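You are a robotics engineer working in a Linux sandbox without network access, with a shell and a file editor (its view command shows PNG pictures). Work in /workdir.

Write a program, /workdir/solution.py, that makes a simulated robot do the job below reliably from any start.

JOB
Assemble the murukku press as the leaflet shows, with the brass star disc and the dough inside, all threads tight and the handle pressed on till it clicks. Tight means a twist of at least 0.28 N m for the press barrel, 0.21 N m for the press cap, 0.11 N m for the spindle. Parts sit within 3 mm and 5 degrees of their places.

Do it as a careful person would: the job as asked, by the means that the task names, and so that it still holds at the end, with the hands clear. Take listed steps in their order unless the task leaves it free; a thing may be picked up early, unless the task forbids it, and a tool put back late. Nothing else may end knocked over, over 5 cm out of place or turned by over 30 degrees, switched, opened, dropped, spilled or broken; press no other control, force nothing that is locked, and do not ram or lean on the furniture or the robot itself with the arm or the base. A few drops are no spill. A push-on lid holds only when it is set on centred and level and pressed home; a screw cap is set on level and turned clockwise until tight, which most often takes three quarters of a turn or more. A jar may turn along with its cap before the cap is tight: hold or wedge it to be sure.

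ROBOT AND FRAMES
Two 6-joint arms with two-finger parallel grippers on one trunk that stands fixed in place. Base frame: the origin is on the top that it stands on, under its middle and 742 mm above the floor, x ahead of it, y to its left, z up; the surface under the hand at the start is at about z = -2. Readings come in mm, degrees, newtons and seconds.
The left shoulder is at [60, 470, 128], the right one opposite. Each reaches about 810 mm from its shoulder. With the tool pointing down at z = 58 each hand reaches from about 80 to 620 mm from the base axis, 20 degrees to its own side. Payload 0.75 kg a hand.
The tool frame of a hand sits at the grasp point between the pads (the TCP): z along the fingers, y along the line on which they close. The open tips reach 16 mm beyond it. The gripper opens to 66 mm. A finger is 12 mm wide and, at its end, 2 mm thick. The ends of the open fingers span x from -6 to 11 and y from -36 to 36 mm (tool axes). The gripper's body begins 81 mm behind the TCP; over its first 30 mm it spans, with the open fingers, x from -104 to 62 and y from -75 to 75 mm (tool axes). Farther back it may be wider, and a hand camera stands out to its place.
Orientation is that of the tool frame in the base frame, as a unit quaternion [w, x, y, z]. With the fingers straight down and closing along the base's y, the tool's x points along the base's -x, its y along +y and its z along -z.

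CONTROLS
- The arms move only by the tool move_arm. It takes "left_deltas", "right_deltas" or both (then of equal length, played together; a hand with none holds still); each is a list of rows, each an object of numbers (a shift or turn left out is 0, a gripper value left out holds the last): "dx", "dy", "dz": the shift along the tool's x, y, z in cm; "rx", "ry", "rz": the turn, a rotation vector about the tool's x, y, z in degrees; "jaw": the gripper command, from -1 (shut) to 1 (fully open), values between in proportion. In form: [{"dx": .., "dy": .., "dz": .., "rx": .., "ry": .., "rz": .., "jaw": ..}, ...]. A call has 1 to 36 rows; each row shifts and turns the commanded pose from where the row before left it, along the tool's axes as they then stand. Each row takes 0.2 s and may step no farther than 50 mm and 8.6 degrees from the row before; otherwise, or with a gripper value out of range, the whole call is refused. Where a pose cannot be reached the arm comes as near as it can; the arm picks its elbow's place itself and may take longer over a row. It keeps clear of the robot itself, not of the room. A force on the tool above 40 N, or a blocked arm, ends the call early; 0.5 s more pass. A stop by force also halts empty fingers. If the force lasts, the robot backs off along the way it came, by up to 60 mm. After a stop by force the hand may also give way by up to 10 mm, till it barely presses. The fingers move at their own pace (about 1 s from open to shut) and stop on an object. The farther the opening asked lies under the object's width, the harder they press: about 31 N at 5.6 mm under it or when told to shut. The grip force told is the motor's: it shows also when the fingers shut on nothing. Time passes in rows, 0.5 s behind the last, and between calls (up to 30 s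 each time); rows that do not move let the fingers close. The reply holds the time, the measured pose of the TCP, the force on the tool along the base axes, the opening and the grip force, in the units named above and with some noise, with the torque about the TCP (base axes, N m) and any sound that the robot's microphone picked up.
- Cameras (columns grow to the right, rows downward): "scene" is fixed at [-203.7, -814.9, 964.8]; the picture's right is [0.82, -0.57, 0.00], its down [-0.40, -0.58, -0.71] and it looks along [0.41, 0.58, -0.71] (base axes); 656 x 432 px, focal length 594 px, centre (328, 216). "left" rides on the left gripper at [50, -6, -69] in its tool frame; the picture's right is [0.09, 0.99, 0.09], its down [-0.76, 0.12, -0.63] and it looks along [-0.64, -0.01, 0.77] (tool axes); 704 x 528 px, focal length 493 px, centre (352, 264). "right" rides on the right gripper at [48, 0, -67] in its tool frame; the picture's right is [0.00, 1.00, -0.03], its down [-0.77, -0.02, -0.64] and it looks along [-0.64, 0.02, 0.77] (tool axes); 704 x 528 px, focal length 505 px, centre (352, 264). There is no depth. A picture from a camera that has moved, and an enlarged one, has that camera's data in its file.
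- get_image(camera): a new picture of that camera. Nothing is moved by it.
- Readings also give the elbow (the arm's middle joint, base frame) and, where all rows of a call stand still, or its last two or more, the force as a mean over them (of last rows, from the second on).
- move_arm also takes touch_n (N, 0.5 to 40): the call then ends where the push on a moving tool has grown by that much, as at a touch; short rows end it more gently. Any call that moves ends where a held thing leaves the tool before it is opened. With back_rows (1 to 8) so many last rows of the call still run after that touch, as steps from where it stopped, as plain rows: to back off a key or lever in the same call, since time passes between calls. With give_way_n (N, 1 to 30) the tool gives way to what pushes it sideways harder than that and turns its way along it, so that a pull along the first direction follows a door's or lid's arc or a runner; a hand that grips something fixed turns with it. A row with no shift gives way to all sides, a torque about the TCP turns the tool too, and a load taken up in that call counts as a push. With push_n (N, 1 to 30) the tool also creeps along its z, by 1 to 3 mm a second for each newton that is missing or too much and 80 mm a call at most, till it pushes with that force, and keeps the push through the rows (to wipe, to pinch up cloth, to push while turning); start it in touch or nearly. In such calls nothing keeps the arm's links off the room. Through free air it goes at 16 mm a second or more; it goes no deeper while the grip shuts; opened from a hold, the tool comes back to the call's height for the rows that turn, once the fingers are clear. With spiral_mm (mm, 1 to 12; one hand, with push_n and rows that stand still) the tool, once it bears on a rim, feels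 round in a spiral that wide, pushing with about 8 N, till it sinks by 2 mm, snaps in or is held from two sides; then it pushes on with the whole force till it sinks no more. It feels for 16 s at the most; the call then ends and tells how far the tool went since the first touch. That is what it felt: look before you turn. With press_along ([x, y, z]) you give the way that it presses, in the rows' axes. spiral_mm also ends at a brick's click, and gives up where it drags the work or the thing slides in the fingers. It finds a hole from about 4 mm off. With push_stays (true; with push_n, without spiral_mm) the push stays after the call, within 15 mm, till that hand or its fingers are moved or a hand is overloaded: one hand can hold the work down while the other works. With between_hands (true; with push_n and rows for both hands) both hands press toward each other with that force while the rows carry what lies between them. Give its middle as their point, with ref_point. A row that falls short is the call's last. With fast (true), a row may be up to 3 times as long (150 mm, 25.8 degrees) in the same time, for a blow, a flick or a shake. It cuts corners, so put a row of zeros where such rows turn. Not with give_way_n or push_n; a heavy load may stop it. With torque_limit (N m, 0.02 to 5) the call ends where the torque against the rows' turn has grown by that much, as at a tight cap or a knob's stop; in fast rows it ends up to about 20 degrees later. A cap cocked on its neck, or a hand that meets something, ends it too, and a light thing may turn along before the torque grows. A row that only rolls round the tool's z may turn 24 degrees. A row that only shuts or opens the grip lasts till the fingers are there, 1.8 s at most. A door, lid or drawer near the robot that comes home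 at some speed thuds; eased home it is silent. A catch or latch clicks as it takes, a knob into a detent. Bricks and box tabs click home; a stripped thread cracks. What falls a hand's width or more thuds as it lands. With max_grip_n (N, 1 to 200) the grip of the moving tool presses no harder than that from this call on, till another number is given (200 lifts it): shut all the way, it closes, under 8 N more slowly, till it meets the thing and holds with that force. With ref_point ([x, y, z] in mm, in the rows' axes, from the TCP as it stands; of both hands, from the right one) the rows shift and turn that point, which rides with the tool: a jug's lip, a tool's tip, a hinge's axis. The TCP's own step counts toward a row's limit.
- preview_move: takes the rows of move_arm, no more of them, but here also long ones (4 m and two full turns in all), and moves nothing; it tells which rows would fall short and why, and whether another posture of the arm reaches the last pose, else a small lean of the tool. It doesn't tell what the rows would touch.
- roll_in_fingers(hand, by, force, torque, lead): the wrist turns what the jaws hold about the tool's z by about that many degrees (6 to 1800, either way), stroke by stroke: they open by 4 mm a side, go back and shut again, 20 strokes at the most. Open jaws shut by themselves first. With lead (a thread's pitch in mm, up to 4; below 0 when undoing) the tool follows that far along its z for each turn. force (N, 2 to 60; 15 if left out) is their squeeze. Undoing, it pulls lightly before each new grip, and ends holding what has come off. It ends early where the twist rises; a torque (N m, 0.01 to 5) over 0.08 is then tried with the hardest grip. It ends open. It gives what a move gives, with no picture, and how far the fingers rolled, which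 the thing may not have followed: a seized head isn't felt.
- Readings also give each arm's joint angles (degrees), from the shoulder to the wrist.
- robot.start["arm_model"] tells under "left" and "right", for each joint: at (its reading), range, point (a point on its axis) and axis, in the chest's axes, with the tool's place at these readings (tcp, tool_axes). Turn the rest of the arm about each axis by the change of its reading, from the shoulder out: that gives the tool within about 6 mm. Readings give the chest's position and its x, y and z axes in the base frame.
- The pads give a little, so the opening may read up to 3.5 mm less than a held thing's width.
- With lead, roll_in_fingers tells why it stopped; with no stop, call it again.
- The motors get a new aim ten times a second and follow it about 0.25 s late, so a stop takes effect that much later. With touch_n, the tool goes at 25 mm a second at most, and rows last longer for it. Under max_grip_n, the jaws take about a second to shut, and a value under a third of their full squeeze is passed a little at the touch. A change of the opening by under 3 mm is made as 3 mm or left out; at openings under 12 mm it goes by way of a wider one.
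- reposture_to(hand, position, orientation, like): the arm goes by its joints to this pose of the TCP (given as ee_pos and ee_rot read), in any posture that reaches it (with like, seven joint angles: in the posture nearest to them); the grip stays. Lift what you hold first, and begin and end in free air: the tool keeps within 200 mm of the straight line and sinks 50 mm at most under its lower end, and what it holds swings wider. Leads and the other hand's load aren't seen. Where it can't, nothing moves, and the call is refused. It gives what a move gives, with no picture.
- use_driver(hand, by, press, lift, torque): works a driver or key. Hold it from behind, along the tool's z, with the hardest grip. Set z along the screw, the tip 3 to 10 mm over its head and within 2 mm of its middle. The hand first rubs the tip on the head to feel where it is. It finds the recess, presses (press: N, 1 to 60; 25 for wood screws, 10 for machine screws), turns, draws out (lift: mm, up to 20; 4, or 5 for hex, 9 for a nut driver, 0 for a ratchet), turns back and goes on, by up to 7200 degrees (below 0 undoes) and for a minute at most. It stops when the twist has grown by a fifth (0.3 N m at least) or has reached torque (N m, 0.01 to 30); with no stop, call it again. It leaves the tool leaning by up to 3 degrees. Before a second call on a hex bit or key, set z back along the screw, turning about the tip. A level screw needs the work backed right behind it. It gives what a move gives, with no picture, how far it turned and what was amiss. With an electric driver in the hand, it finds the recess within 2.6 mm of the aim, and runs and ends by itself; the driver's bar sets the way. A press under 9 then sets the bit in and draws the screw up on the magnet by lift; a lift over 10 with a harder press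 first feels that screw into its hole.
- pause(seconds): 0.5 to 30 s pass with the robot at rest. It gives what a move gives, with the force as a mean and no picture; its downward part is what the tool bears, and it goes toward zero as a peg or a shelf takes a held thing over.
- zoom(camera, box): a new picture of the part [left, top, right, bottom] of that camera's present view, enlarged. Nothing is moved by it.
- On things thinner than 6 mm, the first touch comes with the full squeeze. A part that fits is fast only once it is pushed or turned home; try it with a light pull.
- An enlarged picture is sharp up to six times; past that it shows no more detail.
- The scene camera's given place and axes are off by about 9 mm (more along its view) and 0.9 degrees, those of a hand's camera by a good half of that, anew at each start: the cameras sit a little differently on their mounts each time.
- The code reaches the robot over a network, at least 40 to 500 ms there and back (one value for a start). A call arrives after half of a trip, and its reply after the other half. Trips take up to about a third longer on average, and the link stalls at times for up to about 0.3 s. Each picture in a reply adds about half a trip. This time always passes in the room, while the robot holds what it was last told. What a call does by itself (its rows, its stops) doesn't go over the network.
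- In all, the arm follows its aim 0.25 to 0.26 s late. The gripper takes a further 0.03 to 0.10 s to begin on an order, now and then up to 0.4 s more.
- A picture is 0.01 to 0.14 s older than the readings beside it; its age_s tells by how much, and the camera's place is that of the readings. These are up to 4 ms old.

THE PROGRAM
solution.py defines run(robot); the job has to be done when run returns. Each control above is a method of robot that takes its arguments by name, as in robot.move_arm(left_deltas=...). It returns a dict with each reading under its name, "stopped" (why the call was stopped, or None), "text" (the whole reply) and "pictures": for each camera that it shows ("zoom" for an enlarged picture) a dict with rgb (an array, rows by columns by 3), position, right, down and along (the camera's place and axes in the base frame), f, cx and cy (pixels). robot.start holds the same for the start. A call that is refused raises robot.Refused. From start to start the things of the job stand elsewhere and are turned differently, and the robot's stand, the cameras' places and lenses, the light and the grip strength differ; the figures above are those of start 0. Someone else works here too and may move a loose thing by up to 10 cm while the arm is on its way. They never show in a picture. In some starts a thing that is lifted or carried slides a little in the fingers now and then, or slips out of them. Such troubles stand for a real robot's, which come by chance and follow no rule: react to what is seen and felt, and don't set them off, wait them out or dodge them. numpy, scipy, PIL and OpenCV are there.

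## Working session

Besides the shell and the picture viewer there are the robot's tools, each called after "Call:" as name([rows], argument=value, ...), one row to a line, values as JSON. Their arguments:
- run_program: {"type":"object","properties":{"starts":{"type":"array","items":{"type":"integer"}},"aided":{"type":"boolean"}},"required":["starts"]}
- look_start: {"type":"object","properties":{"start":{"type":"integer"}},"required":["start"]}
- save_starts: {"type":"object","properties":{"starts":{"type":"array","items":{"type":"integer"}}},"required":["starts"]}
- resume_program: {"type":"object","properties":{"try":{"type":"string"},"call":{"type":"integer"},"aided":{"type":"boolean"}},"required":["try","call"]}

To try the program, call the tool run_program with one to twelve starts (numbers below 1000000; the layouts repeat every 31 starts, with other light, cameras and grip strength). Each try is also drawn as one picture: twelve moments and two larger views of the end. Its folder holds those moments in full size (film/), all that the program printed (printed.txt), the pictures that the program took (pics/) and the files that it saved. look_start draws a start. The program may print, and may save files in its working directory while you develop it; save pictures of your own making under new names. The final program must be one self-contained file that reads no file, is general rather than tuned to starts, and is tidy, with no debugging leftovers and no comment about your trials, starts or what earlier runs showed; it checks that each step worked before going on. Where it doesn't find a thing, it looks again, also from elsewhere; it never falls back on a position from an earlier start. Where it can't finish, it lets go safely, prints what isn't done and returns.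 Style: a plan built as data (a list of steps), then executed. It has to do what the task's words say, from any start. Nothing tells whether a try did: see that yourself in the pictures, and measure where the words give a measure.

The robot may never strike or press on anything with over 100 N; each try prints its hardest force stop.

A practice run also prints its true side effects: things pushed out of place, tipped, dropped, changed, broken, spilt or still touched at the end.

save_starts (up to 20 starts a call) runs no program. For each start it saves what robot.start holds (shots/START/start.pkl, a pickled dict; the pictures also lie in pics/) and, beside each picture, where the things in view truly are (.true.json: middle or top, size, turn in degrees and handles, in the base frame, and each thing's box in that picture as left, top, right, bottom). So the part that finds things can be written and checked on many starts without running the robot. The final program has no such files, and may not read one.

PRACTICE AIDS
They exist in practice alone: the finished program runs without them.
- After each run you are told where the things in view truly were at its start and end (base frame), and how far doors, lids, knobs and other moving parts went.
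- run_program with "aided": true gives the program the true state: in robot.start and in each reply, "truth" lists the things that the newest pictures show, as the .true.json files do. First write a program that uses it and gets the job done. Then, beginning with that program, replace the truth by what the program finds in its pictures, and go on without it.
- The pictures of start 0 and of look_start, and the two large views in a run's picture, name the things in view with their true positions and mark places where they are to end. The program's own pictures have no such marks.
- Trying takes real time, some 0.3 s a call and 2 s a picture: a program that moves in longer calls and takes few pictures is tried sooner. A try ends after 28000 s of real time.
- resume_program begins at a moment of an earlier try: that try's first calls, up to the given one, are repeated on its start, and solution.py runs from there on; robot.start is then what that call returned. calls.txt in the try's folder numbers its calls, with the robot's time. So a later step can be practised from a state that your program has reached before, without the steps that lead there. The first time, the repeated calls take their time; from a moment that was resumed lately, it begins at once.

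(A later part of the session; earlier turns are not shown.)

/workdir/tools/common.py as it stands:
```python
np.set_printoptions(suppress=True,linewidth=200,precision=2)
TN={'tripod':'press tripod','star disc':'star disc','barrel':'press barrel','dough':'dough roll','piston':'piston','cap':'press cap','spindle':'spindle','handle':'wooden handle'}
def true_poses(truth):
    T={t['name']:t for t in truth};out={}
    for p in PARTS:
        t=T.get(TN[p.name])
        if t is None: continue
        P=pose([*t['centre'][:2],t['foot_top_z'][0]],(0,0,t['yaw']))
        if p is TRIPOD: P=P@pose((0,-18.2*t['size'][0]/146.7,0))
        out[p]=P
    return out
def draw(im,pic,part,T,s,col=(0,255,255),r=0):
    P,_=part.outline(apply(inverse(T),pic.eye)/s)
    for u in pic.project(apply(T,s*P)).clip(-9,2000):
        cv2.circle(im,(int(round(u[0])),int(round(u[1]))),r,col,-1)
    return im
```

```bash
cd /workdir && cat dev/lib2.py tools/devtail.py tools/build.py tools/show.sh
```

```text
PINCH=np.array([2.5,0,16.])
def pick(rig,arm,part,z,width,heading,margin=12,**opt):
    W=rig.world;s=W.scale
    G=lambda: pointing_down(W.current[part].at+z*UP,heading)@pose(-PINCH)
    top=part.height*s-z
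    arm.set_opening(66)
    arm.move(pose(-25*toward(heading))@raised(G(),top+60));W.observe(arm.look())
    arm.set_opening(min(66,width+margin))
    arm.move(raised(G(),top+15),10);arm.settle(raised(G(),top+15),within=(1,3,1));p=arm.look();W.observe(p);overlay(p,[(part,W.current[part].pose)],s,'pre')
    arm.move(raised(G(),2),6);arm.settle(G(),within=(0.7,0.5 if part is DISC else 1.2,0.6))
    arm.set_opening(0,**opt);held=inverse(arm.tool)@W.current[part].pose;W.forget(part)
    arm.move(raised(arm.tool,45),10)
    return measure(rig,arm,part,held)
def measure(rig,arm,part,held):
    p=arm.look();cam=p.camera;p.camera=arm.camera_mount
    f=fit_part(p,part,held,rig.world.scale,(2,2,2,2,2,5))
    log('held guess',difference(held@spun(-bearing(held[0,:2])*0),pose(turn=(0,180,0)))[:3],held[:3,2],'fit',f and (f.pose[:3,3],f.pose[:3,2]/RAD,f.quality,f.in_view))
    overlay(p,[(part,f.pose if f else held)],rig.world.scale,'held');p.camera=cam;truth(rig,part.name)
    return f.pose if f else held
def over(held,at,heading):
    T=pose(at)@inverse(held)
    return pose(at)@spun(heading-bearing(-T[:3,0]))@inverse(held)
def peek(rig,arm,part,held,tgt):
    p=arm.look();s=rig.world.scale
    if part: p.block(apply(arm.tool@held,s*np.array([part.radius*toward(a)+z*UP for a in range(0,360,15) for z in(0,part.height)])))
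    rig.world.observe(p);overlay(p,[(x.part,x.pose) for x in rig.world.current.values()],s,'peek');log('target',rig.world.current[tgt].at)
def twist(arm,centre,angle,lead,pace=8,**opt):
    T0=arm.true_chain(arm.aim)[0];n=int(abs(angle)/pace)+1;aims=[arm.aim]
    for f in np.arange(1,n+1)/n:
        aims.append(arm.joints_for(T0@pose(centre)@pose((0,0,lead*angle*f/360),(0,0,angle*f))@pose(-np.array(centre)),aims[-1]))
    r=arm.command(aims[1:],**opt);log('   defl',arm.q-aims[-1],'q6 %.2f'%arm.q[5]);return r
def resync(arm):
    T=arm.chain(arm.q-arm.sag)[0];arm.aim=arm.q-arm.sag
    arm.take_readings(arm.robot.reposture_to(hand=arm.side,position=T[:3,3].tolist(),orientation=np.roll(Rotation.from_matrix(T[:3,:3]).as_quat(),1).tolist()))
STIFF=np.array([0.75,4.6,4.0,1.36,0.65,0.18])
def bear(arm,force):
    T,ax,hi=arm.true_chain(arm.q);tau=np.cross(ax,(T[:3,3]-hi)/1000)@(-force*UP)
    return (tau/STIFF+np.sign(tau)*FRICTION_LAG)*[0,1,1,0,0,0]
def roll(arm,angle,pace=8,**opt):
    n=int(abs(angle)/pace-1e-6)+1;sg=np.sign(arm.axes[5]@arm.home_pose[:3,2])
    r=arm.send([{'rz':angle/n}]*n,**opt);arm.aim=arm.aim+np.eye(6)[5]*sg*angle
    log('   defl',arm.q-arm.aim,'q6 %.2f'%arm.q[5],arm.tool[:3,3]);return r
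def inspect(rig,arm,part,rest,h):
    W=rig.world;s=W.scale;tri=W.current[TRIPOD];top=tri.at+(rest+part.height)*s*UP
    W.expect(part,pose(tri.at+rest*s*UP),rest*s,(3,1))
    T=pointing_down(top+45*UP-35*toward(h),h)
    arm.move(pose((0,0,T[2,3]-arm.tool[2,3]))@arm.tool,10);arm.set_opening(66);arm.move(T);p=arm.look();W.observe(p);overlay(p,[(x.part,x.pose) for x in W.current.values()],s,'insp')
    log('INSPECT',part.name,W.current[part].at,(W.current[part].at[2]-W.table)/s);truth(rig,part.name,'tripod')
def offer(rig,arm,held,at,h,depth,within=(0.4,1.5,0.6)):
    T=over(held,at+4*UP,h)
    arm.move(pose((0,0,T[2,3]+8-arm.tool[2,3]))@arm.tool);arm.move(raised(T,8));arm.move(raised(T,1),5);arm.settle(T,held[:3,3],within)
    arm.move(raised(T,-4-depth),3);log('OFFER z',(arm.tool@held)[:3,3]-at)
def state(rig,arm,held,ref,*names):
    T=arm.tool@held;log('   held at',T[:3,3]-ref,'lean',T[:2,2]/RAD,'defl',arm.q-arm.aim-arm.sag)
    if names: arm.look();truth(rig,*names)
def qroll(arm,angle,pace=8,**opt):
    n=int(abs(angle)/pace-1e-6)+1;sg=np.sign(arm.axes[5]@arm.home_pose[:3,2])
    r=arm.send([{'rz':angle/n}]*n,**opt);arm.aim=arm.aim+np.eye(6)[5]*sg*angle;return -(arm.q[5]-arm.aim[5])*sg
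def screw(rig,arm,part,wide,stroke,push,chunk=20,n=8,lim=1.5,**opt):
    for k in range(n):
        back=60*np.floor((170-arm.q[5])/60)
        sg=np.sign(arm.axes[5]@arm.home_pose[:3,2])
        back=60*np.floor((170+sg*arm.q[5])/60)
        if back>0: qroll(arm,-back,20)
        arm.set_opening(0,**opt);arm.command([arm.q-arm.sag+f*bear(arm,push) for f in(.5,1)]);D=[]
        for i in range(stroke//chunk):
            D.append(qroll(arm,chunk))
            if D[-1]>lim: break
        log('STROKE',np.array(D),arm.tool[:3,3],arm.opening)
        arm.look();truth(rig,part.name,'tripod')
        if D[-1]>lim: return True
        arm.command([arm.q-arm.sag]*2);arm.set_opening(wide)
def resync(arm):
    T=arm.commanded=arm.chain(arm.q-arm.sag)[0];arm.aim=arm.q-arm.sag;arm.drive*=0
    arm.take_readings(arm.robot.reposture_to(hand=arm.side,position=T[:3,3].tolist(),orientation=np.roll(Rotation.from_matrix(T[:3,:3]).as_quat(),1).tolist()))
def qroll(arm,angle,pace=20,**opt):
    n=int(abs(angle)/pace-1e-6)+1
    rows=[arm.row(np.array([0,0,0,0,0,angle/n])) for _ in range(n)];arm.aim=arm.aim+np.eye(6)[5]*sum(r['rz'] for r in rows)
    arm.send(rows,**opt);return arm.aim[5]-arm.q[5]
def screw(rig,arm,part,wide,stroke,push,axis,z,pitch,chunk=60,n=8,lim=1.3,step=60,**opt):
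    for k in range(n):
        h=bearing(-arm.tool[:3,0]);G=pointing_down(np.r_[axis[:2],z+16],h)
        arm.settle(G,np.array([0,0,10.]),(1.5,2,1.2))
        back=step*np.floor((170+arm.q[5])/step)
        base=qroll(arm,-back)+0.15 if back>0 else -arm.sag[5]
        log('before grip',arm.tool[:3,3]-G[:3,3],base)
        arm.set_opening(0,**opt);free=arm.aim.copy();rest=arm.aim-arm.drive*arm.lag;arm.command([rest+f*bear(arm,push) for f in(.5,1)]);D=[];P=[]
        for i in range(stroke//chunk):
            D.append(qroll(arm,chunk,15)-base);P.append(apply(arm.tool,(0,0,10)))
            if D[-1]>lim: break
        axis=np.mean(P,0);z-=pitch*len(D)*chunk/360
        log('STROKE',np.array(D),axis,P[-1][2]-P[0][2],arm.opening,arm.reading('ft_torque'))
        arm.look();truth(rig,part.name,'tripod')
        if D[-1]>lim: return True
        arm.command([np.r_[free[:5],arm.aim[5]]]*2);arm.set_opening(wide)
SPH=Part("spindle", [Tube(0, 4.85, 0, 35, "os"),Tube(0, 4.85, 35, 69.2, "s"), Tube(0, 11.8, 69.2, 85.2, "oOs"),Tube(0, 3.45, 85.2, 95, "s")], [],0, 12.0, 98.0, 4.0, "steel", (8.0, 85.2))
def arc(arm,T,point,height):
    q=arm.joints_for(T,arm.q);L=flat_distance(apply(T,point),arm.shoulder)
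    return arm.true_chain(q-np.eye(6)[1]*height/L/RAD)[0]
def dip(arm,point,z,force):
    p=apply(arm.tool,point);L=flat_distance(p,arm.shoulder)
    ch=(1-arm.drive[1])*arm.lag[1]+(p[2]-z)/L/RAD+force*L/1000/STIFF[1];arm.drive[1]=1;n=int(ch/0.2)+2
    arm.command([arm.aim+np.eye(6)[1]*ch*k/n for k in range(1,n+1)]);log('DIP',apply(arm.tool,point)-p,'above goal',apply(arm.tool,point)[2]-z)
def dip(arm,point,z,force):
    p=apply(arm.tool,point);L=flat_distance(p,arm.shoulder);q=arm.q
    drive=np.array([0,1,0.5,0,0,0.]);ch=(drive-arm.drive)*arm.lag;arm.drive=drive;a=arm.aim+ch
    d=(p[2]-z)/L/RAD+force*L/1000/STIFF[1];n=int(d/0.2)+1
    arm.command([arm.aim+ch/2]+[a+np.eye(6)[1]*d*k/n for k in range(0,n+1)]);log('DIP',apply(arm.tool,point)-p,'above goal',apply(arm.tool,point)[2]-z,'dq',arm.q-q)
# ---- development harness
import pickle as _pk, os as _os, sys as _sys, json as _js, time as _tm, traceback as _tb, io as _io
np.set_printoptions(suppress=True, linewidth=200, precision=2)
_LOG = open('log.txt', 'w')
def log(*a):
    print(*a, file=_LOG); _LOG.flush()
exec(open('/workdir/tools/common.py').read())
class Proxy:
    def __init__(s, robot, n=0):
        s.r, s.n, s.start, s.Refused, s.truth, s.t0 = robot, n, robot.start, robot.Refused, {}, _tm.time()
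        s.note(robot.start)
    def note(s, o):
        for t in o.get('truth') or []: s.truth[t['name']] = t
    def __getattr__(s, name):
        def call(**kw):
            s.n += 1
            o = getattr(s.r, name)(**kw); s.note(o)
            h = kw.get('hand') or ('left' if 'left_deltas' in kw else 'right')
            opts = {k: (len(v) if k.endswith('deltas') else v) for k, v in kw.items() if k not in ('position', 'orientation', 'like')}
            if h + '_ee_pos' in o:
                std = ('time', 'left_', 'right_', 'chest', 'left joints allow', 'right joints allow')
                extra = [l for l in o['text'].split('\n') if l and not l.startswith(std)]
                log(f"   #{s.n} t{o['time']:.0f} {name[:6]} {opts} p{o[h+'_ee_pos']} F{o[h+'_contact_force']} M{o[h+'_ft_torque']} o{o[h+'_opening']} g{o[h+'_grip_force']}", 'STOP:' + str(o['stopped']) if o['stopped'] else '', extra or '')
            else: log(f"   #{s.n} {name} {opts}", o.get('text', '')[:200] if name == 'preview_move' else '')
            return o
        return call
class _P(_pk.Pickler):
    def persistent_id(s, o):
        if isinstance(o, Proxy): return ('robot',)
        if isinstance(o, Part) and o in PARTS: return ('part', o.name)
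        if isinstance(o, type) and globals().get(o.__name__) is o and o.__module__ == Arm.__module__: return ('class', o.__name__)
def save(rig, name):
    for p in rig.world.placements:
        for x in p.sightings: x.picture.shed()
    n = rig.left.robot.n
    _P(open(f'ck_{n:04d}_{name}.pkl', 'wb')).dump((n, rig)); log('== checkpoint', name, n, 'real %.0f s' % (_tm.time() - rig.left.robot.t0))
def load(f, proxy):
    class U(_pk.Unpickler):
        def persistent_load(s, i): return proxy if i[0] == 'robot' else globals()[i[1]] if i[0] == 'class' else next(p for p in PARTS if p.name == i[1])
    n, rig = U(open(f, 'rb')).load()
    if proxy: proxy.n = n
    for a in rig.arms:
        if not hasattr(a,'lag'): a.lag=FRICTION_LAG.copy();a.stuck=np.zeros(6,bool);a.commanded=a.chain(a.aim)[0]
    return rig
_observe = World.observe
def _obs(self, picture, *a, **k):
    n = len(self.placements); t = _tm.process_time(); S = _observe(self, picture, *a, **k)
    log('  seen', ' '.join(f'{p.name}:{v.quality:.2f}/{v.in_view:.1f}' for p, v in S.items()), '| cost %.1f s %.3f table %.1f' % (self.cost, self.scale, self.table), 'new', [p.part.name for p in self.placements[n:]], 'slack', picture.slack, '%.1fs' % (_tm.process_time() - t))
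    return S
World.observe = _obs
_look = Arm.look
def _lk(self):
    p = _look(self); p.n = self.robot.n; return p
Arm.look = _lk
_settle = Arm.settle
def _st(self, target, point=FINGERTIP, *a, **k):
    n = self.robot.n; r = _settle(self, target, point, *a, **k)
    log('  settled', r, self.robot.n - n, 'calls, miss', difference(self.tool @ pose(point), target @ pose(point)), 'sag', self.sag); return r
Arm.settle = _st
def report(rig):
    TP = true_poses(list(rig.left.robot.truth.values()))
    for a in rig.arms: log(a.side, a.errors)
    for p in rig.world.current.values(): log(' ', p.part.name, len(p.sightings), p.at, 'tilt %.1f' % tilt_of(p.pose), difference(p.pose, TP[p.part])[:3] if p.part in TP else '')
def truth(rig, *names):
    for n in names: log('  TRUE', rig.left.robot.truth.get(TN[n]))
def run(robot):
    proxy = Proxy(robot)
    try:
        script(load(RESUME, proxy) if RESUME else Rig(proxy))
    except Exception:
        log(_tb.format_exc()); print(_tb.format_exc()[-700:])
_MOV = open('moves.jsonl', 'w')
_command = Arm.command
def _cm(self, aims, **o):
    q0, a0 = self.q.copy(), self.aim.copy(); r = _command(self, aims, **o)
    print(_js.dumps(dict(n=self.robot.n, side=self.side, q0=q0.tolist(), a0=a0.tolist(), aims=np.array(aims).tolist(), q=self.q.tolist(), opt=list(o), grip=float(self.reading('grip_force')), F=self.reading('contact_force').tolist(), M=self.reading('ft_torque').tolist())), file=_MOV); _MOV.flush()
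    return r
Arm.command = _cm
def overlay(picture, items, s, name):
    im = cv2.resize(picture.rgb, None, fx=1, fy=1)
    for part, T in items: draw(im, picture, part, T, s, r=1)
    cv2.imwrite(f'ov_{picture.n:04d}_{name}.png', im[..., ::-1])
def scene(rig, at, half=90):
    r = rig.left.robot; p = Picture(SCENE0[0] if SCENE0 else r.get_image(camera='scene')['pictures']['scene'])
    if not SCENE0: SCENE0.append(dict(rgb=p.rgb, f=p.f, cx=p.centre[0]+.5, cy=p.centre[1]+.5, position=p.eye, right=p.camera[:3,0], down=p.camera[:3,1], along=p.camera[:3,2]))
    c = p.project(np.array(at, float)); h = half * p.pixels_per_mm(np.array(at, float))
    r.zoom(camera='scene', box=[int(max(0, c[0]-1.5*h)), int(max(0, c[1]-h)), int(min(p.rgb.shape[1], c[0]+1.5*h)), int(min(p.rgb.shape[0], c[1]+h))])
SCENE0 = []
import sys,glob
# build.py script.py [checkpoint]   |   build.py final
src=''.join(open(f).read() for f in sorted(glob.glob('/workdir/src/[a-j]_*.py')))
if sys.argv[1]=='final': out=src.rstrip()+'\n'
else:
    ck=glob.glob('/workdir/runs/'+sys.argv[2])[0] if len(sys.argv)>2 else None
    out=src+f'\nRESUME={ck!r}\n'+open('/workdir/tools/devtail.py').read()+open(sys.argv[1]).read()
    print(ck)
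compile(out,'solution.py','exec');open('/workdir/solution.py','w').write(out)
#!/bin/bash
grep -v "^   #.*\(get_image\|zoom\)" /workdir/runs/$1*/log.txt | sed "s/'size[^]]*\], //; s/move_a {'\(left\|right\)_deltas': /mv /; s/'name': //" | cut -c1-${2:-260}
```

```bash
cd /workdir && cat tools/lib.py tools/truths.py tools/common.py tools/layouts.py tools/montage.py && ls dev runs shots | head -120
```

```text
import os
os.environ['OMP_NUM_THREADS']='1';os.environ['OPENBLAS_NUM_THREADS']='1'
import sys,glob,pickle,time,json
sys.path.insert(0,'/workdir/tools')
from montage import montage
for _f in sorted(glob.glob('/workdir/src/[a-j]_*.py')): exec(compile(open(_f).read(),_f,'exec'))
exec(open('/workdir/tools/common.py').read())
import json,glob
def truth_of(st):
    tr={}
    for f in glob.glob(f'/workdir/shots/{st}/pics/*.true.json'):
        j=json.load(open(f)); j=j if isinstance(j,list) else j.get('things',j)
        for t in j: tr[t['name']]=t
    return tr
np.set_printoptions(suppress=True,linewidth=200,precision=2)
TN={'tripod':'press tripod','star disc':'star disc','barrel':'press barrel','dough':'dough roll','piston':'piston','cap':'press cap','spindle':'spindle','handle':'wooden handle'}
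def true_poses(truth):
    T={t['name']:t for t in truth};out={}
    for p in PARTS:
        t=T.get(TN[p.name])
        if t is None: continue
        P=pose([*t['centre'][:2],t['foot_top_z'][0]],(0,0,t['yaw']))
        if p is TRIPOD: P=P@pose((0,-18.2*t['size'][0]/146.7,0))
        out[p]=P
    return out
def draw(im,pic,part,T,s,col=(0,255,255),r=0):
    P,_=part.outline(apply(inverse(T),pic.eye)/s)
    for u in pic.project(apply(T,s*P)).clip(-9,2000):
        cv2.circle(im,(int(round(u[0])),int(round(u[1]))),r,col,-1)
    return im
exec(open('/workdir/src/kin0.py').read())
import json,cv2,sys
sys.path.insert(0,'tools');from montage import montage
ims=[]
for s in range(31):
    T={}
    for ss in(s,s+31):
      for c in ['scene','left','right']:
        try:
            for t in json.load(open(f'shots/{ss}/pics/000_{c}.true.json'))['things']: T[t['name']]=t
        except FileNotFoundError: pass
    im=np.full((270,400,3),40,np.uint8);k=.4
    px=lambda p:(int(200-p[1]*k),int(250-p[0]*k))
    sc=T['press tripod']['size'][0]/146.7
    for n,t in T.items():
        if 'size' not in t: continue
        c=np.array(t['centre']);R=Rz(t['yaw'])
        if n=='press tripod':
            c=c+R@[0,-18.3*sc,0];cv2.circle(im,px(c),int(36*sc*k),(255,200,0),1);tc=c
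            for a in(90,210,330): cv2.circle(im,px(c+R@Rz(a)@[73*sc,0,0]),4,(255,200,0),-1)
        elif t['size'][0]==t['size'][1]: cv2.circle(im,px(c),int(t['size'][0]/2*k),(255,255,255) if n=='spindle' else (200,160,0),-1)
        else: cv2.polylines(im,[np.array([px(c+R@(np.array([a,b,0])*t['size'])/2) for a,b in((1,1),(1,-1),(-1,-1),(-1,1))])],True,(200,200,200))
    z=T['press tripod']['foot_top_z'][0]
    rr=np.sqrt(591**2-(243*sc+19+z+72)**2);rl=np.sqrt(591**2-(157*sc+5+z+72)**2)
    cv2.circle(im,px([60,-470]),int(rr*k),(255,80,80),1);cv2.circle(im,px([60,470]),int(rl*k),(80,160,255),1);cv2.circle(im,px([0,0]),20,(150,150,150),-1)
    ims.append(im[:,30:370])
    extra=[n for n in T if n not in('press tripod','star disc','dough roll','piston','press barrel','press cap','spindle','wooden handle','disc tray','noodle disc','spindle tray','murukku press leaflet')]
    if extra: print(s,[(n,T[n]['centre']) for n in extra])
montage(ims,'tmp/m.png',6)
L=pickle.load(open('runs/005_start11/log.pkl','rb'))
print(sorted([(o['left_joint angles'][3],o['left_joint angles'][5]) for o in L])[:6])
print([o['text'][:300] for o in L if o['left_joint angles'][3]<15][:2])
import sys
from PIL import Image, ImageDraw
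def montage(files, out, cols, scale=1.0, labels=None, rot=False):
    ims=[Image.open(f).convert('RGB') if isinstance(f,str) else Image.fromarray(f) for f in files]
    if rot: ims=[i.rotate(180) for i in ims]
    ims=[i.resize((int(i.width*scale),int(i.height*scale)),Image.LANCZOS) for i in ims]
    w=max(i.width for i in ims);h=max(i.height for i in ims)
    rows=(len(ims)+cols-1)//cols
    M=Image.new('RGB',(w*cols,h*rows))
    d=ImageDraw.Draw(M)
    for k,i in enumerate(ims):
        M.paste(i,((k%cols)*w,(k//cols)*h))
        l=labels[k] if labels else (files[k][-34:] if isinstance(files[k],str) else str(k))
        d.text(((k%cols)*w+3,(k//cols)*h+3),l,fill=(255,255,0))
    M.save(out)
if __name__=='__main__':
    montage(sys.argv[4:],sys.argv[1],int(sys.argv[2]),float(sys.argv[3]))
dev:
lib2.py
s1.py
s10.py
s11.py
s12.py
s2.py
s3.py
s4.py
s5.py
s6.py
s7.py
s8.py
s9.py
t1.py
t2.py

runs:
003_start2
003_start6
004_start2
005_start11
005_start2
006_start2
007_start2
008_start2
009_start2
010_start2
011_start2
012_start2
013_start2
014_start2
015_start2
016_start2
016_start3
016_start4
016_start5
017_start2
017_start4
018_start4
019_start4
020_start2
021_start2
022_start2
023_start2
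024_start2
025_start2
026_start2

shots:
0
1
10
11
12
13
14
15
16
17
18
19
2
20
21
22
23
24
25
26
27
28
29
3
30
31
32
33
34
35
36
37
38
39
4
5
6
7
8
9
```

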